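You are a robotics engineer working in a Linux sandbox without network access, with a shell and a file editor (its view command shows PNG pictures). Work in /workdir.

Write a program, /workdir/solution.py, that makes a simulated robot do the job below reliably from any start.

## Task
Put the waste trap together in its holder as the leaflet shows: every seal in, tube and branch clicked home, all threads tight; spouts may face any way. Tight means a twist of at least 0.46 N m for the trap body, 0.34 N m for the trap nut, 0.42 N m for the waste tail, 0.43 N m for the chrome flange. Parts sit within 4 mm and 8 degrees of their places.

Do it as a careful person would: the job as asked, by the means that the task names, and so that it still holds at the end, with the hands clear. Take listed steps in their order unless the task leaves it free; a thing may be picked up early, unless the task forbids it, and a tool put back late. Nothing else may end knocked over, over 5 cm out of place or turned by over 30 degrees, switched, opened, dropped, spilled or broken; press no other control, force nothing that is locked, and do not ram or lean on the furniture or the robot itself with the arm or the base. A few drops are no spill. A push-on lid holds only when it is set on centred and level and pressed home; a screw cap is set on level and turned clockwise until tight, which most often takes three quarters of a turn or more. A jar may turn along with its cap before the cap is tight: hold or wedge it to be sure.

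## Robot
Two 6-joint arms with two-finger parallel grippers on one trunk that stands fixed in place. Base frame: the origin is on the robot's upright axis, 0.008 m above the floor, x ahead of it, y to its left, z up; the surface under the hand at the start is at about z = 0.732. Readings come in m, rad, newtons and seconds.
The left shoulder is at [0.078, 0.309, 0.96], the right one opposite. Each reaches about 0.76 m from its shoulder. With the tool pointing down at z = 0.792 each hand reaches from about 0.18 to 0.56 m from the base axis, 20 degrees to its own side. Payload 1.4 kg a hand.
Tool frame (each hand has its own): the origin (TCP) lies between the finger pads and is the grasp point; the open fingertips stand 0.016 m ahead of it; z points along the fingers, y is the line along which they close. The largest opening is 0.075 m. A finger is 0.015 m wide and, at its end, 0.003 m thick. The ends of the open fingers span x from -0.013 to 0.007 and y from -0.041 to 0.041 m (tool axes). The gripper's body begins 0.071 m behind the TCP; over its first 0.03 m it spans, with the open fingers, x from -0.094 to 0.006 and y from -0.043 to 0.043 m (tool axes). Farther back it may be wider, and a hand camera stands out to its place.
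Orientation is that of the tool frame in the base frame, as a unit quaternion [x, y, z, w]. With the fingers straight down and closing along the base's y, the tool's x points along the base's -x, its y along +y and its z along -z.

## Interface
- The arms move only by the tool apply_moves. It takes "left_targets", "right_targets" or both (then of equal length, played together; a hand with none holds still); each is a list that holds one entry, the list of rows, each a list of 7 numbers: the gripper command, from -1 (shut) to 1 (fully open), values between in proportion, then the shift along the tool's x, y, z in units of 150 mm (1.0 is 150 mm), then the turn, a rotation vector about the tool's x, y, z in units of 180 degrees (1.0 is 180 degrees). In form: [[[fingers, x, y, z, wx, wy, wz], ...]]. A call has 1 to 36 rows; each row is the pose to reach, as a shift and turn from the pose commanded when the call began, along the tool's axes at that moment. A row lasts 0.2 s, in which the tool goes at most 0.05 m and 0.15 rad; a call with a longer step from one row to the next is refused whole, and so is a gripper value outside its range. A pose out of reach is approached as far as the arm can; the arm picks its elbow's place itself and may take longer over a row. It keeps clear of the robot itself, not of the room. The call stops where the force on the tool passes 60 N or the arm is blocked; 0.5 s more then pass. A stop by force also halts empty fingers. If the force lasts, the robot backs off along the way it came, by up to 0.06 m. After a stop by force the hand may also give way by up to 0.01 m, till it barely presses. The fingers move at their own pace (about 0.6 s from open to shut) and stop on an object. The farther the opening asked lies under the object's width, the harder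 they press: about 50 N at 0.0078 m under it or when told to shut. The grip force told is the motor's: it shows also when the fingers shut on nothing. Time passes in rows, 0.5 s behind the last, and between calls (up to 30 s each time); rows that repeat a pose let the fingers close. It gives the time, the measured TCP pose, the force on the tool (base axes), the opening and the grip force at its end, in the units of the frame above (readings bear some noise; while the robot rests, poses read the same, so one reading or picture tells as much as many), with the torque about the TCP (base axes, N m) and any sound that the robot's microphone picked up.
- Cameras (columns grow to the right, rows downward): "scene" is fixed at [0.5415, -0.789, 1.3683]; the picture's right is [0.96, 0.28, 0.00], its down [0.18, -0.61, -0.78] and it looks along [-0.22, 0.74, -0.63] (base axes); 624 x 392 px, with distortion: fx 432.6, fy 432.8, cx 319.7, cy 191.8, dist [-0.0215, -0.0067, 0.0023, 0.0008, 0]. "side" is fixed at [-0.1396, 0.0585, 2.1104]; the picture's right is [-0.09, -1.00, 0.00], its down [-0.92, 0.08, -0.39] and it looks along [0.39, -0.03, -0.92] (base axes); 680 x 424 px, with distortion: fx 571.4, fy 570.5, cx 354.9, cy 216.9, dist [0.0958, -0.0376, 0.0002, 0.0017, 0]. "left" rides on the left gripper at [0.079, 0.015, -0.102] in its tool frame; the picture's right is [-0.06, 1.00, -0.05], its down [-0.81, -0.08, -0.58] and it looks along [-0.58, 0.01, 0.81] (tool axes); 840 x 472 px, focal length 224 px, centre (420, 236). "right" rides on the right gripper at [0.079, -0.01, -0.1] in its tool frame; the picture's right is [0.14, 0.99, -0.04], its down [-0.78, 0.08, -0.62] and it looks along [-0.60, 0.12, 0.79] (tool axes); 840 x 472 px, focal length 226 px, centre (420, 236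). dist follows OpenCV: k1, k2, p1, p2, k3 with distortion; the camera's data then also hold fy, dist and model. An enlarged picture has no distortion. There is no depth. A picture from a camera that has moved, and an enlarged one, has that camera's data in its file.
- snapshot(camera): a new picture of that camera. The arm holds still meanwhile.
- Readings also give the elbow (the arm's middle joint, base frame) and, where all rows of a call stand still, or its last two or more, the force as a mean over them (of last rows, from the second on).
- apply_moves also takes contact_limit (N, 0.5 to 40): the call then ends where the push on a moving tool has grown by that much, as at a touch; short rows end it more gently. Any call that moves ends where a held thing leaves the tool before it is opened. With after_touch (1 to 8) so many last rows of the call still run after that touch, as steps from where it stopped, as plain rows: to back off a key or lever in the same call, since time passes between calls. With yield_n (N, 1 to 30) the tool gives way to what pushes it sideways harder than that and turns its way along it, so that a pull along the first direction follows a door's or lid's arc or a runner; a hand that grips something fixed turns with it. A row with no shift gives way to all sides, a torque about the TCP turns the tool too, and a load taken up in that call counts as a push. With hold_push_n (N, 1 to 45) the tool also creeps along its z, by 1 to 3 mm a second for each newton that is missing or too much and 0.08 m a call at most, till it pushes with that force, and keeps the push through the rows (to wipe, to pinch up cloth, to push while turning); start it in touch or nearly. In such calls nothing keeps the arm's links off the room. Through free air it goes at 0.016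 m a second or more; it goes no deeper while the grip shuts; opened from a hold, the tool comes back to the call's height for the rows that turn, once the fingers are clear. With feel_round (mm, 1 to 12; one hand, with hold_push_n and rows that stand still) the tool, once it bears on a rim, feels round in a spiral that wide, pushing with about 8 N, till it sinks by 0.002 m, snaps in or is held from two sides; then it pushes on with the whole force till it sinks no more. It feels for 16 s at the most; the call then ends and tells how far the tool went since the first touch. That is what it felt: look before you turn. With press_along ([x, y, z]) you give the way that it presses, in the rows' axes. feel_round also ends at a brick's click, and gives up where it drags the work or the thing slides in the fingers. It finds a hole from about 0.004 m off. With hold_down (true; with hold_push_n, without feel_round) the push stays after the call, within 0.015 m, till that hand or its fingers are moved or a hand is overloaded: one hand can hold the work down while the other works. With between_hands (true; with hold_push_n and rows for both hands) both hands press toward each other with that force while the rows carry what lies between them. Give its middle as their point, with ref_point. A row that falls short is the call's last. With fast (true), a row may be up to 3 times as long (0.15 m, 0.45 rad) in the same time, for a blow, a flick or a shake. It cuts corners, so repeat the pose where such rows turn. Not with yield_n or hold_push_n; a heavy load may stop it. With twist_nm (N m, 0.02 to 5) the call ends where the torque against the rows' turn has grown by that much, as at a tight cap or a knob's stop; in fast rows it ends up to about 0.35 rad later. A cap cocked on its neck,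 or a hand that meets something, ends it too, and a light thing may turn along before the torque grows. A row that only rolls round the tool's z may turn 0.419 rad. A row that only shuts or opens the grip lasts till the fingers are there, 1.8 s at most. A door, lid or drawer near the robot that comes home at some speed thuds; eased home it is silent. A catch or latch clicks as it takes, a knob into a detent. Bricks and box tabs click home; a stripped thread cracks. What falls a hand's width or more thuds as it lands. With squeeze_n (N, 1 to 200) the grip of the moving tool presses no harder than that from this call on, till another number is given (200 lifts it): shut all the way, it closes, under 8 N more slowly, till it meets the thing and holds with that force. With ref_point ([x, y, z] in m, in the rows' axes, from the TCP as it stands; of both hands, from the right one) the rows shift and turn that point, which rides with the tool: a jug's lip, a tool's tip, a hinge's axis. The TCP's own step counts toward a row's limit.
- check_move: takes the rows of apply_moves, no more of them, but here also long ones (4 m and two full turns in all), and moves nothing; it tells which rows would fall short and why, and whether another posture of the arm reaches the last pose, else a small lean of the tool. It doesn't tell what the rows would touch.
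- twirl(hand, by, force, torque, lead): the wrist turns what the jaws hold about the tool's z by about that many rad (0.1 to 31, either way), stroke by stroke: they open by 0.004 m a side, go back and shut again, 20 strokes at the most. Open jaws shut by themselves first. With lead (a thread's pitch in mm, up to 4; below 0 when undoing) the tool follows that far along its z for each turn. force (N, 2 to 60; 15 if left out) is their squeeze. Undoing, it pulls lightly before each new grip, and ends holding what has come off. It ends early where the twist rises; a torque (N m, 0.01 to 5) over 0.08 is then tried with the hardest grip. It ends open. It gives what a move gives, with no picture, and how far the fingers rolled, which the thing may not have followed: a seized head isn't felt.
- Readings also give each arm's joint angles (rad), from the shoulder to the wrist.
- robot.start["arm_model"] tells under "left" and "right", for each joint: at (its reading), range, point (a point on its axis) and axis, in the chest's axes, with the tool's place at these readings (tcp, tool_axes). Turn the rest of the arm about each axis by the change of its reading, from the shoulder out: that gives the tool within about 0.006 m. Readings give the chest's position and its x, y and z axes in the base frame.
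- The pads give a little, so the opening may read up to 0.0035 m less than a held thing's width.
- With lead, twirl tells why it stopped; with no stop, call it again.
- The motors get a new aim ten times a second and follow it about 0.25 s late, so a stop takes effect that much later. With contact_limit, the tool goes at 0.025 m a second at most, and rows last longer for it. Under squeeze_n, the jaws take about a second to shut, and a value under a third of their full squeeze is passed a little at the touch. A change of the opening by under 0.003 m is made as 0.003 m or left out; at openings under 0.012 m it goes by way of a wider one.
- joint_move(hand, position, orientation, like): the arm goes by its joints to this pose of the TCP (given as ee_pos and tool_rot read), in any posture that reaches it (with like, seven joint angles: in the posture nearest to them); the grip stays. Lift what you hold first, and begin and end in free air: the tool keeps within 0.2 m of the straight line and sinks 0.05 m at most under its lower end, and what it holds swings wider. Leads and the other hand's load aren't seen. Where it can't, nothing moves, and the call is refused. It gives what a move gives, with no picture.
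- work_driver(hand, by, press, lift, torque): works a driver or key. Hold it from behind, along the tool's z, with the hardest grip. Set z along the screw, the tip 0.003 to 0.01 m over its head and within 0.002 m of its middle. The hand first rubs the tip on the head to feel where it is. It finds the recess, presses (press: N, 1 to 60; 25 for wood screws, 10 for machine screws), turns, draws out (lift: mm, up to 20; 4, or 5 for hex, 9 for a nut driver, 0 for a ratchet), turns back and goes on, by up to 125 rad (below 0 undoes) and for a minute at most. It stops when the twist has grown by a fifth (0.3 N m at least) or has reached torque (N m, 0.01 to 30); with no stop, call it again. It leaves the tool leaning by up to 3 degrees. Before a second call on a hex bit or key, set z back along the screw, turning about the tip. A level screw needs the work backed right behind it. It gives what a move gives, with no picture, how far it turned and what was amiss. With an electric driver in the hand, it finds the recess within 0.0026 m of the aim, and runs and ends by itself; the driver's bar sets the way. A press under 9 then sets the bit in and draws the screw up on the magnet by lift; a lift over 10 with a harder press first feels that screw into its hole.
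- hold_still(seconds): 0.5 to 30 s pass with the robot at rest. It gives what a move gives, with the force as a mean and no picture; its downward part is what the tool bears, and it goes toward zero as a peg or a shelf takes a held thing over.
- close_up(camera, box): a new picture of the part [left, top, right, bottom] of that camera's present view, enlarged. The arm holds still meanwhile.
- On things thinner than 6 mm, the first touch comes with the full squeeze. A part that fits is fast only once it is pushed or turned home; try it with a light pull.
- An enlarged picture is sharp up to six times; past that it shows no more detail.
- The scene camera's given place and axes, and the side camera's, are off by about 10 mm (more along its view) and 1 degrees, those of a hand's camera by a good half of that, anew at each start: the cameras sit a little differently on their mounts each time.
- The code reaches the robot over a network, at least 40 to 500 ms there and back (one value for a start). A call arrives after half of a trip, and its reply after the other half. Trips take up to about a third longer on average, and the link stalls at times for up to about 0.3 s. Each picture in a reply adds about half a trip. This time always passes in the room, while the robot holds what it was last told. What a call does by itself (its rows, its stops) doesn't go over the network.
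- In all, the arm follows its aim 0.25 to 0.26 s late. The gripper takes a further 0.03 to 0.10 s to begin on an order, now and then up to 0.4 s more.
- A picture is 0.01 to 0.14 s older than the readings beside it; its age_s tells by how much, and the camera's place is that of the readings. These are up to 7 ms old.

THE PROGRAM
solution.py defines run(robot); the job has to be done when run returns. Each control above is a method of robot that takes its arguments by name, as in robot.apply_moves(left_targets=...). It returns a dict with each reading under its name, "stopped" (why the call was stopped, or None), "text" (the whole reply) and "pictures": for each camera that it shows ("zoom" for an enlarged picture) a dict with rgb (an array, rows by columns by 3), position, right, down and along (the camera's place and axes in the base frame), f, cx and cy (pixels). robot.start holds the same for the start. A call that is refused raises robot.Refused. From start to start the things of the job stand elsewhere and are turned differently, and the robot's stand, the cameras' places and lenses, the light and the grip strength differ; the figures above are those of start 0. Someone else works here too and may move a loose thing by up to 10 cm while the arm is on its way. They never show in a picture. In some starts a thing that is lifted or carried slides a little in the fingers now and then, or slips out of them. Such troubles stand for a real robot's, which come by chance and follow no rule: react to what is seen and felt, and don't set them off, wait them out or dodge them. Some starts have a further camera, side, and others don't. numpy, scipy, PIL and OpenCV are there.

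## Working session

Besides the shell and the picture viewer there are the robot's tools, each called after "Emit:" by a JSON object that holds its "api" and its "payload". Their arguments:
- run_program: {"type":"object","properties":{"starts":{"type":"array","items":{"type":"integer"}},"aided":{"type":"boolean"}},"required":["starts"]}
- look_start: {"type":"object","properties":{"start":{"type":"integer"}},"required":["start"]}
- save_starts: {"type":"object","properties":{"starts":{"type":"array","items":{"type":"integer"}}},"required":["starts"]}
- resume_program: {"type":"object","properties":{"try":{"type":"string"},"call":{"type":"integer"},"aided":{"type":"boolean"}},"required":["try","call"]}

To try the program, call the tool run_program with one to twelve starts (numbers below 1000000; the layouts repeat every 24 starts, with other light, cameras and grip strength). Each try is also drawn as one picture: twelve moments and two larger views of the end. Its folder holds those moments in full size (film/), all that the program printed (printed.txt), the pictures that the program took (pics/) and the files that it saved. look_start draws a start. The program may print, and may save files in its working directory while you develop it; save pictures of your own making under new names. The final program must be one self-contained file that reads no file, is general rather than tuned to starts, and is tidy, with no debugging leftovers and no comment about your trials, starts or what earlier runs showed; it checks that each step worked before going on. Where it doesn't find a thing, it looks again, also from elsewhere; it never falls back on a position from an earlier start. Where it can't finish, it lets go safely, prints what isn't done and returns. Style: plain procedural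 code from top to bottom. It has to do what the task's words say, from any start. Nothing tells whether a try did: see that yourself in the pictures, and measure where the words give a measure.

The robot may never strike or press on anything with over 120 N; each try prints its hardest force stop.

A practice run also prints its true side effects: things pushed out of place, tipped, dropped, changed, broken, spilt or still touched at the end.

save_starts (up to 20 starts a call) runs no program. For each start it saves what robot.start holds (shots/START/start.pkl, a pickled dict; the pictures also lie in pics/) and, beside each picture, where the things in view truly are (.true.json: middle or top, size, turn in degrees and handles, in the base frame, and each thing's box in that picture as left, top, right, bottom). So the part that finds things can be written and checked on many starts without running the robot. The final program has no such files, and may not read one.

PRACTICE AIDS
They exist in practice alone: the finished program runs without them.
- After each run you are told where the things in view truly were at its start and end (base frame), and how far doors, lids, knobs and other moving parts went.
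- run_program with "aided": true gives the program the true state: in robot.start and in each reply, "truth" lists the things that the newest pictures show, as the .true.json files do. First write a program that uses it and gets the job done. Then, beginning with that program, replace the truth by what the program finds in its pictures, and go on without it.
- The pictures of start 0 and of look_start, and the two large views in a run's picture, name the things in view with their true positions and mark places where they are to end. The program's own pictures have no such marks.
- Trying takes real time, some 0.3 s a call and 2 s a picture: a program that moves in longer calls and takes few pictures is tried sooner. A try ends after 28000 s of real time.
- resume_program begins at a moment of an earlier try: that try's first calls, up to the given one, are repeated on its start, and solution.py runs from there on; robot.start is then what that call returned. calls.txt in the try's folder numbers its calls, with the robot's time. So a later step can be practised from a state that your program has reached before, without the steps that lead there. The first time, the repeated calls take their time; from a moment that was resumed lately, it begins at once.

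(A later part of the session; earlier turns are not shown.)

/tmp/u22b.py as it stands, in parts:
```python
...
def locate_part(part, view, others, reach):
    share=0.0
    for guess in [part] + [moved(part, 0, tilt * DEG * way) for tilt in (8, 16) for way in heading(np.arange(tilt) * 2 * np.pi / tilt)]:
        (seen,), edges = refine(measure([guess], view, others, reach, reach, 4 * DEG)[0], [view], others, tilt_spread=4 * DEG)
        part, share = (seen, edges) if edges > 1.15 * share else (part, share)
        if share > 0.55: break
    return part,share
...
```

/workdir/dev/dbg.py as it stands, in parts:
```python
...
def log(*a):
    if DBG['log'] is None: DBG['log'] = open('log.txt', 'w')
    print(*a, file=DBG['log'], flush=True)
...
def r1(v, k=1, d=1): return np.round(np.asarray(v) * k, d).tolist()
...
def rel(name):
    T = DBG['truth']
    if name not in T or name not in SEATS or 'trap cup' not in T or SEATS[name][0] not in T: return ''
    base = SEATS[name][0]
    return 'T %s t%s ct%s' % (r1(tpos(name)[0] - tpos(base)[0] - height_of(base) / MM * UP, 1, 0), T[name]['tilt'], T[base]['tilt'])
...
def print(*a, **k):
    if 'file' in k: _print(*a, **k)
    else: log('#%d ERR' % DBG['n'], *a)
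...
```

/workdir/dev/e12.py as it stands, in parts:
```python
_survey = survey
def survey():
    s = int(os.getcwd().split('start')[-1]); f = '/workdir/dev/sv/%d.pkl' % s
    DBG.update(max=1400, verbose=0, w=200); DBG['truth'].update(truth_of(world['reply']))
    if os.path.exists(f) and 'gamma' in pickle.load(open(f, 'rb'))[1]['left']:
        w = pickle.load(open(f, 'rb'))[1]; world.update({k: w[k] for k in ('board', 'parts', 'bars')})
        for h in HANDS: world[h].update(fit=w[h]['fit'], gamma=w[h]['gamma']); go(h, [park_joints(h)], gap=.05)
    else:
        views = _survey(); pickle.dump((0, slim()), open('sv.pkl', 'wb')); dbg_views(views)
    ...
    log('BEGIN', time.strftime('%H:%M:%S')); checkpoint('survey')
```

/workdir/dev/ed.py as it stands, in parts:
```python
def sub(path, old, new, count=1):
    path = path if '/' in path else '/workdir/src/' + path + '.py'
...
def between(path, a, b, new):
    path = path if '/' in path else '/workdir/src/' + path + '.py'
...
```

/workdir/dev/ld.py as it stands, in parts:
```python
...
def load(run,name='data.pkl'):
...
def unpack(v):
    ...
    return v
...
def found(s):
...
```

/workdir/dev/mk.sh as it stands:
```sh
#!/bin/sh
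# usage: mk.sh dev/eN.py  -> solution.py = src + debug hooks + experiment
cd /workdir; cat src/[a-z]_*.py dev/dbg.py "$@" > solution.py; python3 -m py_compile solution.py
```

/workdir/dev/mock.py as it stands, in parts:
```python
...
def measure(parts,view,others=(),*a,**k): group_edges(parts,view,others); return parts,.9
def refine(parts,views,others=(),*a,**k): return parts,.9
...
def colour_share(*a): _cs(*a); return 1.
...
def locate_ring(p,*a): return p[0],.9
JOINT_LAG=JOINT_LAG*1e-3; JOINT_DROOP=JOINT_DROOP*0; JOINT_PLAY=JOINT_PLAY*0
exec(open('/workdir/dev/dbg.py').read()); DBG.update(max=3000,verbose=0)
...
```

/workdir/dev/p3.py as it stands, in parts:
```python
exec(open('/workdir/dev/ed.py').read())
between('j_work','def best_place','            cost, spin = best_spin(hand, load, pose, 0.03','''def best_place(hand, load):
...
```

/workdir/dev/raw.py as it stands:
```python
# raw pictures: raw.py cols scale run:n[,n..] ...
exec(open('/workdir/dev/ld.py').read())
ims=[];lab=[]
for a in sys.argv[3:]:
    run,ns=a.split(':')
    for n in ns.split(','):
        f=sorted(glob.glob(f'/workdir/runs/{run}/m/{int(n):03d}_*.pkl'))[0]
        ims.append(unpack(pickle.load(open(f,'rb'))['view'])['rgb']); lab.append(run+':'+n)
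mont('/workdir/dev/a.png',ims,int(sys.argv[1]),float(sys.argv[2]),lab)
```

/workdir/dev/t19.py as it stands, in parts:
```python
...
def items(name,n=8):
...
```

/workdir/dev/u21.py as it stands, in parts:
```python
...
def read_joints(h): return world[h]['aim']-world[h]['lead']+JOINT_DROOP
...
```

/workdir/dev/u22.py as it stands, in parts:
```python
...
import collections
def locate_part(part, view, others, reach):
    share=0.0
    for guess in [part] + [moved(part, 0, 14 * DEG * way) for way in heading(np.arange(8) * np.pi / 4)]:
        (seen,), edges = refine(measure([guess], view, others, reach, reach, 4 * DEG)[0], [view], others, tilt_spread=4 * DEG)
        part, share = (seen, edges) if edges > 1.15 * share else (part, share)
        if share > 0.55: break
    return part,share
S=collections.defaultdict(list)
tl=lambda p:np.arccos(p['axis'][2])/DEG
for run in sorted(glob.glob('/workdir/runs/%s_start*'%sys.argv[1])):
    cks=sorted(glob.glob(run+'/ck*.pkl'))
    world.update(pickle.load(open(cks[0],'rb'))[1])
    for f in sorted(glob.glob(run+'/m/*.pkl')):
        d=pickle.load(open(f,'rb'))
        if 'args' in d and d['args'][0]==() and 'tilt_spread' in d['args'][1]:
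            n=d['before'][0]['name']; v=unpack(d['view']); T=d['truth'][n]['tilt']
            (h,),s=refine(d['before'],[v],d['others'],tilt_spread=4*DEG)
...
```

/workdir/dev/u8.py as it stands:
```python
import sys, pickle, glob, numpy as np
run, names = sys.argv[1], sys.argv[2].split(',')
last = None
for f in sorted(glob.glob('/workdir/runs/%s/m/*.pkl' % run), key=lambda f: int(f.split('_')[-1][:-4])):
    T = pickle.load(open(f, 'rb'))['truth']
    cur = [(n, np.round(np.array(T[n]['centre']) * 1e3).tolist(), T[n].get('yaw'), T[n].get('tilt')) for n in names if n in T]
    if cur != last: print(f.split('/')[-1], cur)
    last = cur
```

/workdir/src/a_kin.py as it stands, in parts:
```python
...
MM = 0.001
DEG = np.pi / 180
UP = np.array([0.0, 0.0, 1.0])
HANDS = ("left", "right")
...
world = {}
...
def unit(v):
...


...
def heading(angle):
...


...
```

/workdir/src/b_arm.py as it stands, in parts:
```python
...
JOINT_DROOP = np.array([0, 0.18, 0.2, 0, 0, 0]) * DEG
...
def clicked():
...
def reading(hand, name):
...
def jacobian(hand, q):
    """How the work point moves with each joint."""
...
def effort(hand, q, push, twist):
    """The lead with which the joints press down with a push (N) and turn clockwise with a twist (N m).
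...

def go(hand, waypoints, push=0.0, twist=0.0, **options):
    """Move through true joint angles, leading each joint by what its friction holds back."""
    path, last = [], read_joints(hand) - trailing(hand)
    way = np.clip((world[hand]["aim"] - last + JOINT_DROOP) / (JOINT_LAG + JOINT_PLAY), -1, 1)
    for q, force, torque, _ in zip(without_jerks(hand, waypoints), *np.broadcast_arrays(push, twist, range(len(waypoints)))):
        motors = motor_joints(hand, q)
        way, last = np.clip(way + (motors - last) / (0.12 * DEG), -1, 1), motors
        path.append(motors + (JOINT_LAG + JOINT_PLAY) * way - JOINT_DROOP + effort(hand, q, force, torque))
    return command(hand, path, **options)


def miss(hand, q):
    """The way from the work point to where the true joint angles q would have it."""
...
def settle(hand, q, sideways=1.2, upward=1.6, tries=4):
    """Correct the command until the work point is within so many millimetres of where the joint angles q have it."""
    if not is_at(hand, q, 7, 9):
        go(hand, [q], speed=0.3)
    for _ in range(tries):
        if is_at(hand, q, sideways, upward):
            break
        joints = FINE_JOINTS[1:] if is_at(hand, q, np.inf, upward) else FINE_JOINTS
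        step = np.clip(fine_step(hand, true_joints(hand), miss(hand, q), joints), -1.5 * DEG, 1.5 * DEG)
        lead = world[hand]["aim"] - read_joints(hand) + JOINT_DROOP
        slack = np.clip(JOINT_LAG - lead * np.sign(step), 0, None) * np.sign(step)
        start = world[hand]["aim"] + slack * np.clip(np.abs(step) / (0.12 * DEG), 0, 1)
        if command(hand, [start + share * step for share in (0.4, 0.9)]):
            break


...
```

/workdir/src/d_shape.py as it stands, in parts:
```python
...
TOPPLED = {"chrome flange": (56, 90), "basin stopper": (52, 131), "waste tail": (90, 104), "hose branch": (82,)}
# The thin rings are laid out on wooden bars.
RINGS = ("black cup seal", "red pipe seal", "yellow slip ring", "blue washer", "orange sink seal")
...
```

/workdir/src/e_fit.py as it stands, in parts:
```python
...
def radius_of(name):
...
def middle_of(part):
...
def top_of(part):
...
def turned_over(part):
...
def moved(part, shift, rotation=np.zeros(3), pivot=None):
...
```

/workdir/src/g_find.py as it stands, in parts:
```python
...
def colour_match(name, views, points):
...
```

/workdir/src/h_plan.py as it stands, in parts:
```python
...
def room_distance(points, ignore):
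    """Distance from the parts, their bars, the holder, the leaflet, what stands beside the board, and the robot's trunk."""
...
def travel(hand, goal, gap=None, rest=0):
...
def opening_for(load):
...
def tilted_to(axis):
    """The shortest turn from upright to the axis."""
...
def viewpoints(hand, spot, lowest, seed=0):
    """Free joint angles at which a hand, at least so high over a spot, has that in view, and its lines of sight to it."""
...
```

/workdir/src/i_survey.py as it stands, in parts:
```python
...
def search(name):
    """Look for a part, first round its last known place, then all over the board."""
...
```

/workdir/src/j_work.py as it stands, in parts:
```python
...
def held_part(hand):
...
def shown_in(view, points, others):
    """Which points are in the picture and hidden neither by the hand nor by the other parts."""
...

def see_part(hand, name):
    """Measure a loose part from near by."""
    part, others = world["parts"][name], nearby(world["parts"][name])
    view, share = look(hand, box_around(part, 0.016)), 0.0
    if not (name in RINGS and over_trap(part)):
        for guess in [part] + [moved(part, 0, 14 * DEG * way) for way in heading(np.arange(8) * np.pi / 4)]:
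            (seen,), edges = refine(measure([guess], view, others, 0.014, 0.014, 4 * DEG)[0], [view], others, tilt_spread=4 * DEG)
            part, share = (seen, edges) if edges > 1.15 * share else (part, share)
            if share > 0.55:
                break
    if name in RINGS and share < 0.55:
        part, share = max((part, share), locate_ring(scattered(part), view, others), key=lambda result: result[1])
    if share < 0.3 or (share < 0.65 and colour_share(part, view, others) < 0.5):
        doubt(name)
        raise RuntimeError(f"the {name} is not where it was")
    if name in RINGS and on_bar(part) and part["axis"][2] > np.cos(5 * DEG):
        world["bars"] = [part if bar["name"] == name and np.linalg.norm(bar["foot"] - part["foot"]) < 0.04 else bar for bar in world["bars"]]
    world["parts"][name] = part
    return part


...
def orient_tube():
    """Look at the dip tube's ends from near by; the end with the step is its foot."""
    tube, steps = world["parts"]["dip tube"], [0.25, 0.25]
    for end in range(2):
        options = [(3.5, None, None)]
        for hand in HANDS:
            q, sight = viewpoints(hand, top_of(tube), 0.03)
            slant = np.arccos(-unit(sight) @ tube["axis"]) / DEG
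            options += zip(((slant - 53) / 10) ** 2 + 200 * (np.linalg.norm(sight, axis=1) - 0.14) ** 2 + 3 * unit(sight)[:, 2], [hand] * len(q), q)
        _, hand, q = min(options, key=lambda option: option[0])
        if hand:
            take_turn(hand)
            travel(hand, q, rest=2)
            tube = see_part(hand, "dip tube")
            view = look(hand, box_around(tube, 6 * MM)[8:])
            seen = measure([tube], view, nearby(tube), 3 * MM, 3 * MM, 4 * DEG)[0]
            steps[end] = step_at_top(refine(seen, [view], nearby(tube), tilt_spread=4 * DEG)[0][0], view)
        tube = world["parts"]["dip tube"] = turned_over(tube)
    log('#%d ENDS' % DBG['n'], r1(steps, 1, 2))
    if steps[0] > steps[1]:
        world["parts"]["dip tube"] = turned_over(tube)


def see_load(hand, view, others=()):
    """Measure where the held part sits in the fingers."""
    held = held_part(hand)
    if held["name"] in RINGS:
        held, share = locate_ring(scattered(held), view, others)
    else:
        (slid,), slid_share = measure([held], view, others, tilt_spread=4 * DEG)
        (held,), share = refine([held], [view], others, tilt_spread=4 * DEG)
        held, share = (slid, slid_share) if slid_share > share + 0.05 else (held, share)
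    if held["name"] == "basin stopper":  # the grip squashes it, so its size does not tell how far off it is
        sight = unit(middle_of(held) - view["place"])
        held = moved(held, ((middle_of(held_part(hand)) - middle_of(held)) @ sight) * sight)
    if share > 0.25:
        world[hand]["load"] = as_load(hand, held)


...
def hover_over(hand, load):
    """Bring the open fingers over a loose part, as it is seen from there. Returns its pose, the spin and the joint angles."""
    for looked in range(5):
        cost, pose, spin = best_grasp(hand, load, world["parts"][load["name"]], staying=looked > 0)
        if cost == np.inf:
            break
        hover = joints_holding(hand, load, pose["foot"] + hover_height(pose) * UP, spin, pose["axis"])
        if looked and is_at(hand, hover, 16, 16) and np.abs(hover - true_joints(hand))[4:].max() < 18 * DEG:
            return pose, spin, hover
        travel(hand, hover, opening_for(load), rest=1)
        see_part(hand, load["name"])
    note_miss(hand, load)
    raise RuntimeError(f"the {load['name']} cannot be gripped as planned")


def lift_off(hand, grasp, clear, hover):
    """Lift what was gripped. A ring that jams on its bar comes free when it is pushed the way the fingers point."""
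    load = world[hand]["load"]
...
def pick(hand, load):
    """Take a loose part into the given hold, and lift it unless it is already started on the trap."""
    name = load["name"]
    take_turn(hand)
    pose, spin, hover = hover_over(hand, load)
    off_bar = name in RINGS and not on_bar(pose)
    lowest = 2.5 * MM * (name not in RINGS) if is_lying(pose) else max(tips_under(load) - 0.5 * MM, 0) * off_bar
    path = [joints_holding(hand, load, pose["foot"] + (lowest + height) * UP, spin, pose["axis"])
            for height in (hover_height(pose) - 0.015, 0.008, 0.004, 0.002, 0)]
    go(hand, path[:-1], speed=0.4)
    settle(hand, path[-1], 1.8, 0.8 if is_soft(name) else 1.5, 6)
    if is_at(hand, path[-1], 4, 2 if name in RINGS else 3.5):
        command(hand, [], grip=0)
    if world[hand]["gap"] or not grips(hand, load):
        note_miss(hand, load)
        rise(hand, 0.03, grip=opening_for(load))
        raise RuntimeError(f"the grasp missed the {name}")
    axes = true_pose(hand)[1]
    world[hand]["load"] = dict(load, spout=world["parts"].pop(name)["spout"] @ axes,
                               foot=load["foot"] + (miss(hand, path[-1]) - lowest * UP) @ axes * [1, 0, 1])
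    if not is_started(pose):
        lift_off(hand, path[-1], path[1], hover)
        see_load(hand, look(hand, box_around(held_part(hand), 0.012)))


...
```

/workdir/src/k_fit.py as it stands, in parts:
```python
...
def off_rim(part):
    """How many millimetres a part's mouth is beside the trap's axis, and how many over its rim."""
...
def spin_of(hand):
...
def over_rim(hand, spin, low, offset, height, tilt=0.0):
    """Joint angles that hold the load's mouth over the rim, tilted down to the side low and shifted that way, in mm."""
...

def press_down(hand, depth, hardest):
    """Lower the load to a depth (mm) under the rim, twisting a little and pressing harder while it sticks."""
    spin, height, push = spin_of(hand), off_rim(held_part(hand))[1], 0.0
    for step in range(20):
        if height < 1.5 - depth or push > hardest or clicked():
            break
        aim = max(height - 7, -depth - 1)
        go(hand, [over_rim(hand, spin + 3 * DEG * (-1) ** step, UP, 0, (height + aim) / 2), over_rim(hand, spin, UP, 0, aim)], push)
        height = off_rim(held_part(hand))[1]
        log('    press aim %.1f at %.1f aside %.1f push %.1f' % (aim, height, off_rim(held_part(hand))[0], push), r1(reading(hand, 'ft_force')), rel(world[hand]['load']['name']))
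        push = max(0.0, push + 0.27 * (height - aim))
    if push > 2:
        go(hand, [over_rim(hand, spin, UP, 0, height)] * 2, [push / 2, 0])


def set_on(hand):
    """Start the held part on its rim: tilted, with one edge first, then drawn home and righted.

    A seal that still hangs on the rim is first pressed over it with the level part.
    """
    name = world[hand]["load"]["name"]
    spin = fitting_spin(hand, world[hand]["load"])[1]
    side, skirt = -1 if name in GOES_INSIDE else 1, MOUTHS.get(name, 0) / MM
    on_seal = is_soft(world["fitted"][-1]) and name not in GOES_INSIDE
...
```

```bash
cd /workdir; cat > dev/u24.py <<'E'
exec(open('/workdir/dev/ld.py').read())
import re,collections
W=collections.defaultdict(list); world.update(left=dict(load=None),right=dict(load=None))
for f in sorted(f for r in sys.argv[1:] for f in glob.glob(f'/workdir/runs/{r}_start*/log.txt')):
    name=None
    for l in open(f):
        m=re.search(r'PICK (.*) (left|right) lean (\S+) (\S+)',l)
        if m: name,hand,lean,side=m.groups()
        m=re.match(r'#(\d+) joint \[(.*?), (.*?), (.*?)\] (\d+) F \[.*?, .*?, (.*?)\]',l)
        if m and name:
            q=pickle.load(open(glob.glob(os.path.dirname(f)+'/m/%03d_*'%int(m.group(1)))[0],'rb'))['view']['motors']
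            want=26 if side!='0' else 30 if int(m.group(5))<5 else 28+20.8*(name=='trap nut')
            c=-(jacobian(hand,q)@effort(hand,q,1,0))[2]*1e3
            W[name].append((want-float(m.group(4)),(want-float(m.group(4)))/c,c,float(m.group(6)))); name=None
for n,v in W.items(): v=np.array(v); print('%-18s'%n,len(v),'low',np.percentile(v[:,0],[5,50,95]).round(1),'N',np.percentile(v[:,1],[5,50,95]).round(2),'mm/N',np.median(v[:,2]).round(1),'Fz',v[:,3].mean().round(1))
E
python3 dev/u24.py 041 042 043 045
```

```text
black cup seal     47 low [-8.3 -5.2 -0.1] N [-1.99 -1.08 -0.03] mm/N 4.7 Fz -0.1
trap body          47 low [-1.5  1.6  6.9] N [-0.31  0.29  1.12] mm/N 5.6 Fz -1.1
dip tube           46 low [-2.6  0.2  2.3] N [-0.42  0.03  0.35] mm/N 6.5 Fz 0.0
red pipe seal      48 low [-5.2  1.4  5.3] N [-0.91  0.22  0.9 ] mm/N 5.6 Fz 0.0
yellow slip ring   50 low [-5.3 -2.2  1. ] N [-0.9  -0.42  0.16] mm/N 5.7 Fz -0.2
trap nut           46 low [-3.2  0.4  4.1] N [-0.4   0.05  0.5 ] mm/N 7.2 Fz -0.2
hose branch        45 low [-3.3  0.2  3.3] N [-0.59  0.03  0.59] mm/N 6.6 Fz -0.5
blue washer        44 low [-5.5 -2.1  2.3] N [-0.74 -0.28  0.27] mm/N 7.3 Fz -0.1
waste tail         42 low [-2.8 -0.3  3.7] N [-0.38 -0.04  0.52] mm/N 7.8 Fz -0.4
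overflow collar    41 low [-2.8  0.5  4. ] N [-0.34  0.07  0.61] mm/N 8.2 Fz -0.0
orange sink seal   42 low [-3.9  0.1  3.6] N [-0.48  0.01  0.43] mm/N 7.0 Fz -0.2
chrome flange      39 low [ 2.2  8.6 18.2] N [0.25 1.09 2.13] mm/N 8.3 Fz -1.1
basin stopper      39 low [-4.  -0.7  3.6] N [-0.59 -0.07  0.32] mm/N 7.9 Fz -0.3
```

```bash
cd /workdir; grep -n -A14 'def points_within' src/g_find.py; grep -n -A12 'def colour_match' src/g_find.py; cat > dev/u25.py <<'E'
exec(open('/workdir/dev/ld.py').read())
import collections
OVER={'black cup seal':'trap body','blue washer':'waste tail','orange sink seal':'chrome flange'}
for run in sorted(glob.glob('/workdir/runs/%s_start*'%sys.argv[1])):
    world.update(pickle.load(open(sorted(glob.glob(run+'/ck*.pkl'))[0],'rb'))[1]); S=collections.defaultdict(list)
    for f in sorted(glob.glob(run+'/m/*.pkl')):
        d=pickle.load(open(f,'rb'))
        if 'args' in d and len(d['args'][0])==3 and abs(d['args'][0][0]-.012)<1e-9:
            names=[p['name'] for p in d['after']]
            for p in d['after']:
                if OVER.get(p['name'])==names[-1]:
                    v=unpack(d['view']); 
                    a=np.arange(72)*5*DEG; pts=middle_of(p)+(radius_of(p['name']))*heading(a)@tilted_to(p['axis']).T
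                    sh=shown_in(v,pts,[*d['after'],*d['others']])
                    S[p['name'][:3]].append('%d/%d/%d'%(100*colour_share(p,v,[o for o in (*d['after'],*d['others']) if o is not p]),100*np.mean(colour_match(p['name'],[v],pts[sh])>.03) if sh.any() else -1,sh.sum()))
    print(run[-3:],{k:' '.join(v[:3]) for k,v in S.items()})
E
python3 dev/u25.py 045
```

```text
145:def points_within(part):
146-    cache = world.setdefault("within", {})
147-    if part["name"] not in cache:
148-        points = np.random.default_rng(0).uniform([-0.03, -0.03, 0], [0.03, 0.03, 0.07], (30000, 3))
149-        cache[part["name"]] = points[inside_part(solid(part["name"], np.zeros(3)), points)][:120]
150-    return part["foot"] + cache[part["name"]] @ [*across_axes(part["axis"]), part["axis"]]
151-
152-
153-def edge_match(part, views, shifts):
154-    """For each shift of a part, how well its edges cover those in the views."""
155-    total = np.zeros(len(shifts))
156-    for view in views:
157-        if "maps" not in view:
158-            view["maps"] = np.stack([np.int8(127 * one) for one in edge_maps(view, 1.0)], -1)
159-        points, directions = visible_edges(part, view, spacing=3 * MM)
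141:def colour_match(name, views, points):
142-    return np.mean([likeness(name, view, sample(view, view["rgb"], points)) for view in views], axis=0)
143-
144-
145-def points_within(part):
146-    cache = world.setdefault("within", {})
147-    if part["name"] not in cache:
148-        points = np.random.default_rng(0).uniform([-0.03, -0.03, 0], [0.03, 0.03, 0.07], (30000, 3))
149-        cache[part["name"]] = points[inside_part(solid(part["name"], np.zeros(3)), points)][:120]
150-    return part["foot"] + cache[part["name"]] @ [*across_axes(part["axis"]), part["axis"]]
151-
152-
153-def edge_match(part, views, shifts):
120 {'bla': '66/70/34 70/78/33', 'blu': '68/85/35 76/85/35 66/80/35', 'ora': '100/100/27 92/100/27 0/95/21'}
121 {'bla': '0/0/5 41/69/23', 'blu': '74/85/34 77/88/34 59/64/34', 'ora': '88/82/29 59/78/33 0/100/23'}
122 {'bla': '66/75/33 64/78/33', 'blu': '63/85/34 73/88/34 66/79/34', 'ora': '100/92/27 94/100/29 100/100/29'}
124 {'bla': '47/94/34 50/94/34', 'blu': '83/94/34 87/88/34 65/88/34', 'ora': '100/100/27 94/100/30 0/86/22'}
129 {'bla': '0/58/12 66/73/23', 'blu': '72/91/34 77/91/35 68/82/35', 'ora': '94/100/34 100/100/34 60/100/26'}
131 {'bla': '47/61/34 38/60/33', 'blu': '88/88/34 77/91/34 66/82/34', 'ora': '83/93/29 96/93/32 0/91/23'}
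132 {'bla': '0/55/20 56/57/33', 'blu': '56/82/34 59/85/34 77/84/33', 'ora': '0/100/23 0/44/27 0/26/19'}
133 {'bla': '66/70/34 63/73/34', 'blu': '82/91/34 70/91/34 66/88/34', 'ora': '90/100/30 91/100/33 0/88/26'}
134 {'bla': '68/70/34 58/76/34', 'blu': '76/85/34 75/88/34 54/73/34', 'ora': '81/96/27 93/96/29 0/95/21'}
135 {'bla': '0/77/9 61/93/32', 'blu': '0/0/35 73/88/34 78/91/34', 'ora': '100/100/27 100/96/30 0/95/22'}
136 {'bla': '42/61/34 64/76/34', 'blu': '73/82/35 87/88/35 84/91/35', 'ora': '100/96/26 94/100/29 0/95/22'}
t74 {'bla': '50/64/34 47/70/34', 'blu': '71/88/35 78/88/35 75/88/35', 'ora': '77/92/27 100/100/29 0/90/21'}
```

```bash
cd /workdir; grep -n -E 'PICK dip|joint' runs/045_start129/log.txt | sed -n '/PICK dip/,$p' | head -5 | cut -c1-120; grep -E 'stroke|proof' runs/045_start129/log.txt | head -42 | cut -c1-110
```

```text
149:#271 PICK dip tube left lean 50 0 t 496
152:#288 PICK dip tube right lean 40 0 t 530
155:#298 joint [-3.0, 2.4, 24.4] 12 F [1.0, -0.0, 0.0] ax [0.2, 0.2] T [-9.0, -1.0, 24.0] t13 ct0
157:#300 joint [4.1, 1.0, 9.5] 12 F [-2.0, 0.0, 0.0] ax [0.3, 0.3] T [-2.0, -2.0, 8.0] t13 ct0
171:#326 joint [-0.3, 4.1, 21.9] 13 F [1.0, -1.0, -0.0] ax [0.4, 0.2] T [-2.0, 4.0, 22.0] t13 ct0
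  stroke 28..-16 turned 44 twist 0.09 [-2.4, -3.6, -2.8] 39.2  T [-1.0, 0.0, -7.0] t1 ct1 yaws [-102.0]
  stroke 73..-16 turned 134 twist 0.07 [0.9, 0.3, -0.1] 38.9  T [-0.0, -0.0, -8.0] t0 ct0 yaws [-102.0]
  stroke 73..-16 turned 224 twist 0.06 [0.8, -1.1, -0.6] 38.9  T [-0.0, 0.0, -8.0] t0 ct0 yaws [-102.0]
  stroke 73..-16 turned 314 twist 0.14 [-3.0, -3.9, -1.0] 38.9  T [0.0, -1.0, -8.0] t1 ct1 yaws [-102.0]
  stroke 73..-16 turned 404 twist 0.05 [1.9, 0.1, -2.0] 38.9  T [0.0, 1.0, -9.0] t0 ct0 yaws [-102.0]
  stroke 73..69 turned 424 twist -0.03 [-3.5, -1.5, -1.4] 39.6 STOP T [-0.0, 1.0, -9.0] t1 ct0 yaws [-100.0]
    proof 44.5 0.05 [-0.7, -0.1, 3.4] T [-0.0, -0.0, -8.0] t0 ct0 yaws [-101.0]
    proof 41.3 0.07 [-0.7, -0.2, 0.7] T [1.0, 0.0, -9.0] t0 ct0 yaws [-101.0]
    proof 39.0 0.18 [-0.6, -0.5, 2.7] T [-1.0, -0.0, -9.0] t0 ct0 yaws [-102.0]
    proof 35.6 0.21 [3.3, 0.7, 2.5] T [-1.0, 0.0, -9.0] t0 ct0 yaws [-102.0]
    proof 31.5 0.15 [1.9, 0.9, 1.1] T [-0.0, 0.0, -9.0] t0 ct0 yaws [-102.0]
    proof 28.3 0.16 [0.2, 0.7, 2.6] T [-1.0, 1.0, -9.0] t0 ct0 yaws [-102.0]
    proof 26.1 0.22 [1.2, 1.1, -0.5] T [-1.0, 0.0, -9.0] t0 ct0 yaws [-102.0]
    proof 22.1 0.17 [0.2, 0.2, -0.6] T [-1.0, -0.0, -9.0] t0 ct0 yaws [-102.0]
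    proof 18.6 0.20 [0.7, -0.5, 0.8] T [-1.0, 1.0, -9.0] t0 ct0 yaws [-102.0]
    proof 15.2 0.10 [1.3, -0.5, 1.0] T [-0.0, 0.0, -9.0] t0 ct0 yaws [-102.0]
    proof 13.0 0.20 [1.1, 0.6, 0.2] T [-0.0, -0.0, -9.0] t1 ct1 yaws [-102.0]
    proof 9.3 0.20 [0.9, -0.5, 2.1] T [-0.0, 0.0, -9.0] t1 ct1 yaws [-102.0]
  stroke 73..40 turned 495 twist -0.06 [-1.7, 0.3, -0.3] 38.9 STOP T [-0.0, 2.0, -9.0] t1 ct1 yaws [-97.0]
    proof 45.6 0.08 [1.2, -0.6, 2.6] T [0.0, 0.0, -9.0] t0 ct0 yaws [-100.0]
    proof 42.2 0.07 [-0.2, -0.5, 6.3] T [0.0, 0.0, -9.0] t0 ct0 yaws [-101.0]
    proof 39.0 0.12 [-0.3, -0.9, 6.2] T [-0.0, 1.0, -9.0] t0 ct0 yaws [-102.0]
    proof 37.1 0.17 [-0.2, -0.5, 5.4] T [-0.0, 0.0, -10.0] t0 ct0 yaws [-102.0]
    proof 33.4 0.16 [-0.9, -1.2, 6.2] T [-1.0, 1.0, -10.0] t0 ct0 yaws [-102.0]
    proof 30.0 0.24 [-1.2, -1.2, 7.1] T [-0.0, 1.0, -10.0] t0 ct0 yaws [-102.0]
    proof 27.4 0.19 [-1.4, -0.4, 3.4] T [0.0, 0.0, -10.0] t0 ct0 yaws [-102.0]
    proof 23.5 0.14 [-0.7, -0.5, 1.8] T [-0.0, 1.0, -10.0] t0 ct0 yaws [-102.0]
    proof 20.1 0.21 [-1.8, -2.4, 2.9] T [-1.0, 0.0, -10.0] t0 ct0 yaws [-102.0]
    proof 17.6 0.20 [1.7, 0.4, 2.8] T [-0.0, 1.0, -10.0] t0 ct0 yaws [-102.0]
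    proof 13.9 0.12 [-1.2, -2.0, 4.3] T [-1.0, 1.0, -10.0] t0 ct0 yaws [-102.0]
    proof 12.4 0.19 [2.3, 1.8, 4.2] T [-0.0, 0.0, -10.0] t0 ct0 yaws [-102.0]
  stroke 73..25 turned 579 twist 0.01 [0.2, 0.6, -0.9] 38.9 STOP T [-1.0, 1.0, -10.0] t1 ct1 yaws [-100.0]
    proof 46.1 0.08 [0.0, 0.2, 5.6] T [-0.0, 1.0, -10.0] t0 ct0 yaws [-102.0]
    proof 43.7 0.11 [0.7, 0.3, 5.8] T [0.0, 1.0, -9.0] t0 ct0 yaws [-102.0]
    proof 40.9 0.13 [-0.6, -1.0, 6.8] T [-0.0, 0.0, -10.0] t0 ct0 yaws [-102.0]
    proof 39.1 0.17 [-2.6, -0.6, 7.3] T [0.0, 0.0, -10.0] t0 ct0 yaws [-102.0]
    proof 35.9 0.19 [-0.8, -1.0, 5.8] T [1.0, 1.0, -10.0] t0 ct0 yaws [-102.0]
    proof 32.8 0.18 [-3.5, -2.5, 6.1] T [0.0, 1.0, -10.0] t0 ct0 yaws [-102.0]
    proof 31.4 0.18 [-1.8, -0.6, 7.2] T [0.0, 1.0, -10.0] t1 ct1 yaws [-102.0]
    proof 28.4 0.20 [-1.8, -1.2, 6.7] T [-0.0, 1.0, -10.0] t0 ct0 yaws [-102.0]
    proof 26.2 0.18 [-1.5, -0.9, 6.8] T [0.0, -0.0, -10.0] t1 ct1 yaws [-102.0]
    proof 22.9 0.15 [-1.3, -0.9, 4.9] T [-0.0, 0.0, -10.0] t0 ct0 yaws [-102.0]
```

```bash
cd /workdir; python3 dev/u8.py 045_start129 'black cup seal,trap cup' | awk '$1+0<=330' | cut -c1-170; sed -n '/PICK black/,/stroke/p' runs/045_start129/log.txt | grep -v settle | cut -c1-130; python3 dev/raw.py 2 0.8 045_start129:300,326 045_start120:$(grep -E 'PICK dip|joint' runs/045_start120/log.txt | sed -n '/PICK dip/,$p' | grep joint | head -1 | cut -d' ' -f1 | tr -d '#')
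```

```text
065_1.pkl [('black cup seal', [469.0, 135.0, 765.0], -102.0, 0), ('trap cup', [580.0, -12.0, 781.0], -99.0, 0)]
075_2.pkl [('black cup seal', [468.0, 135.0, 800.0], -101.0, 2), ('trap cup', [580.0, -12.0, 781.0], -99.0, 0)]
077_3.pkl [('black cup seal', [577.0, -15.0, 835.0], -170.0, 9), ('trap cup', [580.0, -12.0, 781.0], -99.0, 0)]
083_5.pkl [('black cup seal', [580.0, -14.0, 814.0], -171.0, 9), ('trap cup', [580.0, -12.0, 781.0], -99.0, 0)]
087_7.pkl [('black cup seal', [581.0, -14.0, 810.0], -171.0, 9), ('trap cup', [580.0, -12.0, 781.0], -99.0, 0)]
089_9.pkl [('black cup seal', [579.0, -12.0, 810.0], -171.0, 8), ('trap cup', [580.0, -12.0, 781.0], -99.0, 0)]
091_11.pkl [('black cup seal', [580.0, -11.0, 802.0], -171.0, 8), ('trap cup', [580.0, -12.0, 781.0], -99.0, 0)]
118_23.pkl [('black cup seal', [580.0, -10.0, 800.0], -173.0, 1), ('trap cup', [580.0, -11.0, 782.0], -100.0, 1)]
266_24.pkl [('black cup seal', [590.0, -53.0, 794.0], 133.0, 0), ('trap cup', [580.0, -12.0, 782.0], -102.0, 0)]
279_29.pkl [('black cup seal', [590.0, -53.0, 793.0], 133.0, 0), ('trap cup', [580.0, -12.0, 781.0], -102.0, 0)]
306_37.pkl [('black cup seal', [591.0, -53.0, 793.0], 135.0, 0), ('trap cup', [580.0, -12.0, 782.0], -101.0, 0)]
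315_38.pkl [('black cup seal', [591.0, -53.0, 793.0], 135.0, 0), ('trap cup', [580.0, -12.0, 781.0], -101.0, 0)]
#63 PICK black cup seal right lean 35 -1 t 139
#75 picked gap 1.8 off [-0.4, 0.9, 0.3] [-0.3, 1.1, 0.3]
#77 joint [-2.0, -3.1, 25.5] 8 F [1.0, 1.0, -0.0] ax [-0.0, -0.1] T [-3.0, -3.0, 26.0] t9 ct0
#83 joint [0.7, -2.2, 4.5] 9 F [-0.0, 1.0, -0.0] ax [-0.1, -0.1] T [0.0, -2.0, 5.0] t9 ct0
#87 joint [1.2, -2.3, 0.4] 9 F [-1.0, -0.0, 1.0] ax [-0.1, 0.1] T [1.0, -2.0, 1.0] t9 ct0
#89 joint [-0.0, 0.4, 0.5] 8 F [-1.0, -1.0, -0.0] ax [-0.1, 0.1] T [-1.0, 0.0, 1.0] t8 ct0
#91 on trap black cup seal [0.6, -7.4] 8 0.66 oh -1000.0 T [0.0, 1.0, -7.0] t8 ct0
RESULT black cup seal T [0.0, 1.0, -7.0] t8 ct0 seat 16 t 205 06:00:03
CHECKPOINT 91 black cup seal
#91 PICK trap body right lean 40 0 t 205
#98 picked gap 39.2 off [-0.2, 0.8, -0.4] [-0.3, -1.2, 0.3]
#100 joint [-2.1, -1.6, 29.6] 1 F [-2.0, -1.0, -2.0] ax [0.1, 0.1] T [-2.0, -1.0, 31.0] t0 ct0
#106 joint [-2.3, -0.2, 5.7] 3 F [2.0, 1.0, -2.0] ax [-0.2, 0.0] T [-2.0, 1.0, 6.0] t2 ct0
#110 joint [-0.9, -0.9, 11.4] 2 F [-1.0, -1.0, -1.0] ax [-0.1, 0.0] T [-1.0, -0.0, 12.0] t1 ct0
#113 joint [-0.7, -0.8, 11.5] 2 F [-1.0, 0.0, -1.0] ax [-0.1, 0.1] T [-0.0, -0.0, 12.0] t1 ct0
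    press aim -5.7 at -6.1 aside 3.1 push 0.0 [0.6, 0.3, 3.3] T [-0.0, 1.0, -6.0] t1 ct1
#118 started? 0 [1.6, -5.8] askew 1 T [-0.0, 1.0, -6.0] t1 ct1 T [0.0, 1.0, -10.0] t1 ct1
  stroke 28..-16 turned 44 twist 0.09 [-2.4, -3.6, -2.8] 39.2  T [-1.0, 0.0, -7.0] t1 ct1 yaws [-102.0]
```

View /workdir/dev/a.png

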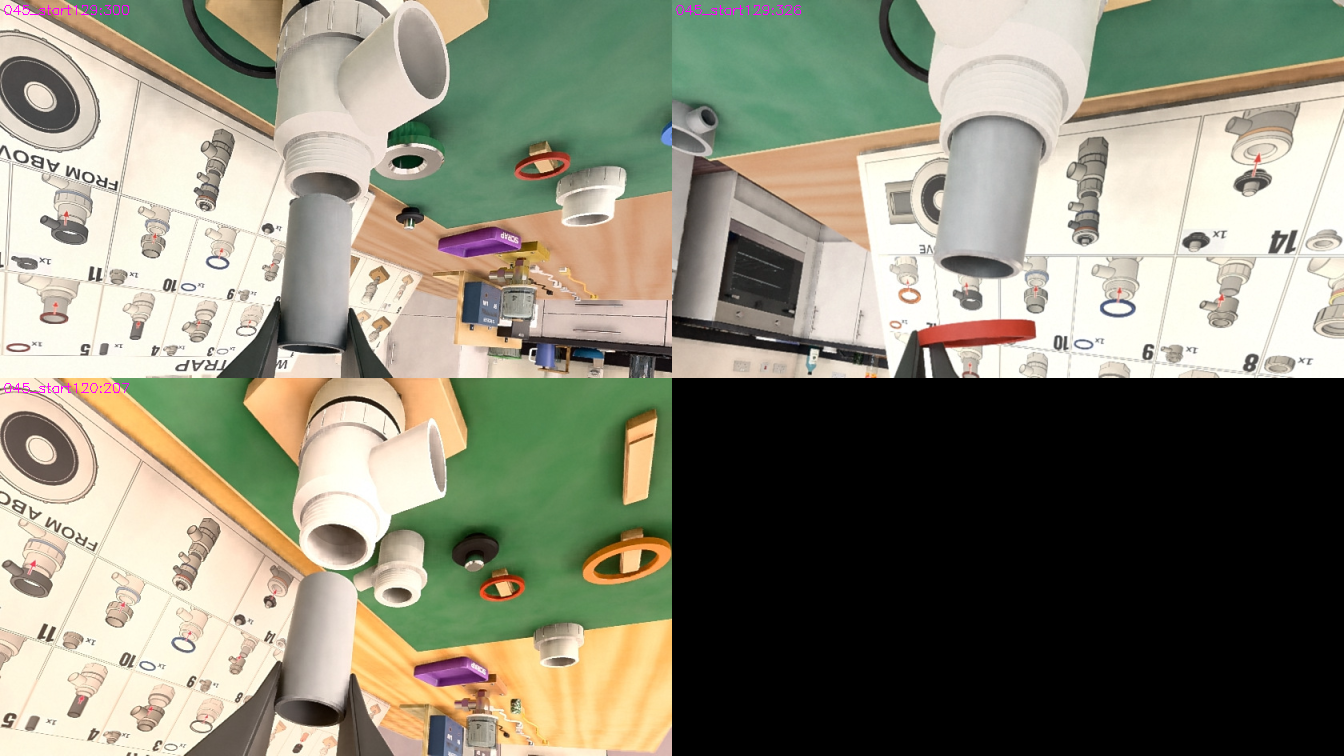

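```bash
cd /workdir; python3 - <<'E'
s=open('dev/u25.py').read()
a=s.index("                    S[p['name'][:3]]"); b=s.index("    print(run")
s=s[:a]+"                    if sh.sum()>15: S[p['name'][:3]].append('%d'%(100*np.median(colour_match(p['name'],[v],pts[sh]))))\n"+s[b:]
open('dev/u25.py','w').write(s.replace("v[:3]","v[:4]"))
E
python3 dev/u25.py 045;  sed -i "s/; S=collections/; [world[h].setdefault('gamma',np.ones(3)) for h in HANDS]; S=collections/; s/^    world.update/    if not glob.glob(run+'\/ck*.pkl'): continue\n    world.update/" dev/u25.py; python3 dev/u25.py 043
```

```text
120 {'bla': '25 23', 'blu': '48 49 39', 'ora': '30 34 23'}
121 {'bla': '4', 'blu': '50 43 42', 'ora': '29 39 38'}
122 {'bla': '34 65', 'blu': '55 56 34', 'ora': '22 28 25 25'}
124 {'bla': '51 53', 'blu': '56 57 55', 'ora': '43 42 38'}
129 {'bla': '15', 'blu': '52 59 57', 'ora': '66 75 67 64'}
131 {'bla': '5 5', 'blu': '43 43 35', 'ora': '13 11 11'}
132 {'bla': '4 4', 'blu': '26 27 30', 'ora': '7 2 2'}
133 {'bla': '41 44', 'blu': '65 65 63', 'ora': '58 54 55'}
134 {'bla': '8 10', 'blu': '60 68 12', 'ora': '25 34 24'}
135 {'bla': '59', 'blu': '1 54 61 42', 'ora': '33 36 25'}
136 {'bla': '5 6', 'blu': '48 47 52 50', 'ora': '20 22 15'}
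t74 {'bla': '37 40', 'blu': '24 23 26 33', 'ora': '13 14 10'}
116 {'bla': '3 2', 'blu': '51 52 53', 'ora': '28 29 16'}
t29 {'bla': '52 49', 'blu': '60 58 80', 'ora': '47 50 38'}
t56 {'bla': '54 62 64', 'blu': '62 60 62 61', 'ora': '33 39 17'}
t67 {'bla': '40 32', 'blu': '53 55 60', 'ora': '40 51 47 21'}
t68 {'bla': '3 2', 'blu': '63 67 6', 'ora': '29 30 12'}
t74 {}
t75 {'bla': '76 73', 'blu': '77 73 76', 'ora': '54 62 52'}
t77 {'bla': '56 56', 'blu': '77 73 66', 'ora': '12 16 2'}
t80 {'bla': '37 51', 'blu': '41 40 42 40', 'ora': '17 18 7'}
t87 {'bla': '65 67', 'blu': '66 65 65', 'ora': '38 49 20'}
t89 {'bla': '31 37 32', 'blu': '28 27 29', 'ora': '20 21 18'}
t91 {'bla': '33', 'blu': '51 58 53', 'ora': '58 46 59'}
```

```bash
cd /workdir; cat dev/ed.py; python3 - <<'E'
exec(open('/workdir/dev/ed.py').read())
sub('j_work','''def see_part(hand, name):
    """Measure a loose part from near by."""
''','''def locate_part(part, view, others, reach):
    """Fit a part's edges near where it is expected, tilted if need be. Returns the best fit and the share of its edges found."""
    share = 0.0
    for tilt in [0 * UP] + [angle * DEG * way for angle in (8, 16) for way in heading(np.arange(angle) * 2 * np.pi / angle)]:
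        rough = measure([moved(part, 0, tilt)], view, others, reach, reach, 4 * DEG)[0]
        (seen,), edges = refine(rough, [view], others, tilt_spread=4 * DEG)
        if edges >= 1.15 * share:
            best, share = seen, edges
        if share > 0.55:
            break
    return best, share


def see_part(hand, name):
    """Measure a loose part from near by."""
''')
sub('j_work','''        for guess in [part] + [moved(part, 0, 14 * DEG * way) for way in heading(np.arange(8) * np.pi / 4)]:
            (seen,), edges = refine(measure([guess], view, others, 0.014, 0.014, 4 * DEG)[0], [view], others, tilt_spread=4 * DEG)
            part, share = (seen, edges) if edges > 1.15 * share else (part, share)
            if share > 0.55:
                break
''','''        part, share = locate_part(part, view, others, 14 * MM)
''')
sub('j_work','''        (slid,), slid_share = measure([held], view, others, tilt_spread=4 * DEG)
''','''        slid, slid_share = locate_part(held, view, others, 8 * MM)
''')
sub('j_work','''            q, sight = viewpoints(hand, top_of(tube), 0.03)
            slant = np.arccos(-unit(sight) @ tube["axis"]) / DEG
            options += zip(((slant - 53) / 10) ** 2 + 200 * (np.linalg.norm(sight, axis=1) - 0.14) ** 2 + 3 * unit(sight)[:, 2], [hand] * len(q), q)
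''','''            q, sight = viewpoints(hand, top_of(tube), 0.03, len(world["refuted"]))
            slant = np.arccos(-unit(sight) @ tube["axis"]) / DEG
            lines = np.linspace([[top_of(tube)], [middle_of(tube)]] + 0.012 * UP, top_of(tube) - sight, 16)
            hidden = np.maximum(1 - room_distance(lines, ["dip tube"]).min((0, 1)) / 0.012, 0)
            cost = ((slant - 53) / 10) ** 2 + 200 * (np.linalg.norm(sight, axis=1) - 0.14) ** 2 + 3 * unit(sight)[:, 2] + 5 * hidden
            options += zip(cost, [hand] * len(q), q)
''')
sub('j_work','''    world[hand]["load"] = dict(load, spout=world["parts"].pop(name)["spout"] @ axes,
''','''    world[hand]["load"] = dict(load, spout=world["parts"].pop(name)["spout"] @ axes, weight=WEIGHTS.get(name, 0),
''')
sub('d_shape','''# The thin rings are laid''','''WEIGHTS = {"chrome flange": 1.1}  # in N, where a part is heavy enough to draw the arm down
# The thin rings are laid''')
sub('b_arm','''def go(hand, waypoints''','''def droop(hand, q):
    """How far the joints come to rest beyond their command, under their own weight and that of what the hand carries."""
    return JOINT_DROOP + effort(hand, q, (world[hand]["load"] or {}).get("weight", 0), 0)


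def go(hand, waypoints''')
sub('b_arm','''- last + JOINT_DROOP) /''','''- last + droop(hand, last)) /''')
sub('b_arm','''* way - JOINT_DROOP + effort''','''* way - droop(hand, q) + effort''')
sub('b_arm','''- read_joints(hand) + JOINT_DROOP
''','''- read_joints(hand) + droop(hand, q)
''')
between('k_fit','def press_down(','def set_on(','''def press_down(hand, depth, hardest):
    """Lower the load to a depth (mm) under the rim, twisting a little and pressing harder while it sticks.

    As long as it rides on the rim, it is also steered back toward the axis.
    """
    spin, height, push, steer = spin_of(hand), off_rim(held_part(hand))[1], 0.0, np.zeros(3)
    for step in range(20):
        if height < 1.5 - depth or push > hardest or clicked():
            break
        aim = max(height - 7, -depth - 1)
        go(hand, [over_rim(hand, spin + 3 * DEG * (-1) ** step, steer, 1, (height + aim) / 2), over_rim(hand, spin, steer, 1, aim)], push)
        height = off_rim(held_part(hand))[1]
        log('    press aim %.1f at %.1f aside %.1f push %.1f' % (aim, height, off_rim(held_part(hand))[0], push), r1(reading(hand, 'ft_force')), rel(world[hand]['load']['name']), r1(steer[:2]))
        push = max(0.0, push + 0.27 * (height - aim))
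        steer = np.clip(steer + miss(hand, over_rim(hand, spin, UP, 0, height)) / MM, -7, 7) * (height > -2)
    if push > 2:
        go(hand, [over_rim(hand, spin, UP, 0, height)] * 2, [push / 2, 0])


''')
E
grep -n -A3 'def set_on' src/k_fit.py | head
python3 dev/mock.py 5 2>&1 | tail -5
```

```text
def sub(path, old, new, count=1):
    path = path if '/' in path else '/workdir/src/' + path + '.py'
    s=open(path).read(); assert old in s, (path, old); open(path,'w').write(s.replace(old,new,count))
def between(path, a, b, new):
    path = path if '/' in path else '/workdir/src/' + path + '.py'
    s=open(path).read(); i=s.index(a); j=s.index(b,i) if b else len(s); open(path,'w').write(s[:i]+new+s[j:])
187:def set_on(hand):
188-    """Start the held part on its rim: tilted, with one edge first, then drawn home and righted.
189-
190-    A seal that still hangs on the rim is first pressed over it with the level part.
ERR the chrome flange could not be fitted
5 total 1270 717 181 ['black 19s 11c 7p cpu0', 'trap 94s 28c 5p cpu1', 'dip 59s 29c 12p cpu4', 'red 18s 10c 7p cpu0', 'yellow 22s 15c 6p cpu0', 'trap 102s 34c 6p cpu1', 'hose 21s 11c 5p cpu0', 'blue 54s 29c 10p cpu2', 'waste 104s 34c 5p cpu1', 'overflow 59s 31c 9p cpu1', 'orange 19s 10c 7p cpu1', 'chrome 661s 458c 95p cpu12', 'basin 31s 16c 7p cpu1']
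```

```bash
cd /workdir; sed -i 's/^JOINT_LAG=JOINT_LAG/WEIGHTS={}; JOINT_LAG=JOINT_LAG/' dev/mock.py; python3 dev/mock.py 5 2>&1 | tail -5; cat > dev/u26.py <<'E'
exec(open('/workdir/dev/ld.py').read())
import re
for run in sorted(glob.glob('/workdir/runs/045_start*')):
    n=re.search(r'CHECKPOINT (\d+) trap body',open(run+'/log.txt').read()).group(1)
    world.update(pickle.load(open(f'{run}/ck{n}.pkl','rb'))[1]); tube=world['parts']['dip tube']; out=[]
    for end in range(2):
        O=[]
        for hand in HANDS:
            q, sight = viewpoints(hand, top_of(tube), 0.03, 0)
            slant = np.arccos(-unit(sight) @ tube["axis"]) / DEG
            lines = np.linspace([[top_of(tube)], [middle_of(tube)]] + 0.012 * UP, top_of(tube) - sight, 16)
            hidden = np.maximum(1 - room_distance(lines, ["dip tube"]).min((0, 1)) / 0.012, 0)
            cost = ((slant - 53) / 10) ** 2 + 200 * (np.linalg.norm(sight, axis=1) - 0.14) ** 2 + 3 * unit(sight)[:, 2]
            O+=zip(cost,hidden)
        O=np.array(O+[(9,0)]); out.append((O[O[:,0].argmin()].round(1).tolist(),O[(O@[1,5]).argmin()].round(1).tolist())); tube=turned_over(tube)
    print(run[-3:],out)
E
python3 dev/u26.py
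```

```text
5 total 712 290 90 ['black 19s 11c 7p cpu0', 'trap 94s 28c 5p cpu1', 'dip 59s 29c 12p cpu3', 'red 18s 10c 7p cpu0', 'yellow 22s 15c 6p cpu0', 'trap 102s 34c 6p cpu1', 'hose 21s 11c 5p cpu0', 'blue 54s 29c 10p cpu2', 'waste 104s 34c 5p cpu1', 'overflow 59s 31c 9p cpu1', 'orange 19s 10c 7p cpu1', 'chrome 109s 35c 5p cpu1', 'basin 25s 12c 6p cpu1']
120 [([-2.2, 0.0], [-2.2, 0.0]), ([2.8, 0.0], [2.8, 0.0])]
121 [([-0.4, 0.0], [-0.4, 0.0]), ([9.0, 0.0], [9.0, 0.0])]
122 [([-2.1, 0.0], [-2.1, 0.0]), ([-2.2, 0.0], [-2.2, 0.0])]
124 [([0.9, 0.0], [0.9, 0.0]), ([-1.7, 0.0], [-1.7, 0.0])]
129 [([-2.1, 0.0], [-2.1, 0.0]), ([-2.2, 0.0], [-2.2, 0.0])]
131 [([-2.2, 0.0], [-2.2, 0.0]), ([-1.3, 0.0], [-1.3, 0.0])]
132 [([0.2, 0.0], [0.2, 0.0]), ([-2.3, 0.0], [-2.3, 0.0])]
133 [([-1.2, 0.0], [-1.2, 0.0]), ([4.3, 0.2], [4.3, 0.2])]
134 [([-2.2, 0.0], [-2.2, 0.0]), ([-2.2, 0.0], [-2.2, 0.0])]
135 [([3.6, 0.0], [3.6, 0.0]), ([-2.1, 0.0], [-2.1, 0.0])]
136 [([-2.1, 1.6], [-0.2, 0.0]), ([-2.3, 0.0], [-2.3, 0.0])]
t74 [([-2.1, 0.0], [-2.1, 0.0]), ([-2.2, 0.0], [-2.2, 0.0])]
```

```bash
cd /workdir; python3 - <<'E'
exec(open('/workdir/dev/ed.py').read())
sub('j_work','''        travel(hand, hover, opening_for(load), rest=1)
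        see_part(hand, load["name"])
''','''        travel(hand, hover, opening_for(load), rest=1)
        try:
            see_part(hand, load["name"])
        except RuntimeError:
            if len(world["refuted"]) > 1:  # the part may be hidden from here
                world["missed"].append((hand, load["side"], load["lean"]))
            raise
''')
E
python3 dev/mock.py 3 2>&1 | tail -5 | cut -c1-200; sh dev/mk.sh dev/e12.py; rm -rf dev/src_bak_046; cp -r src dev/src_bak_046; df -h /workdir | tail -1
```

```text
3 total 723 298 87 ['black 19s 11c 7p cpu0', 'trap 103s 34c 5p cpu1', 'dip 50s 28c 10p cpu2', 'red 19s 10c 7p cpu0', 'yellow 24s 15c 6p cpu0', 'trap 105s 34c 6p cpu1', 'hose 21s 11c 5p cpu0', 'blue 21
/dev/vda        252G   15G   67G  19% /
```

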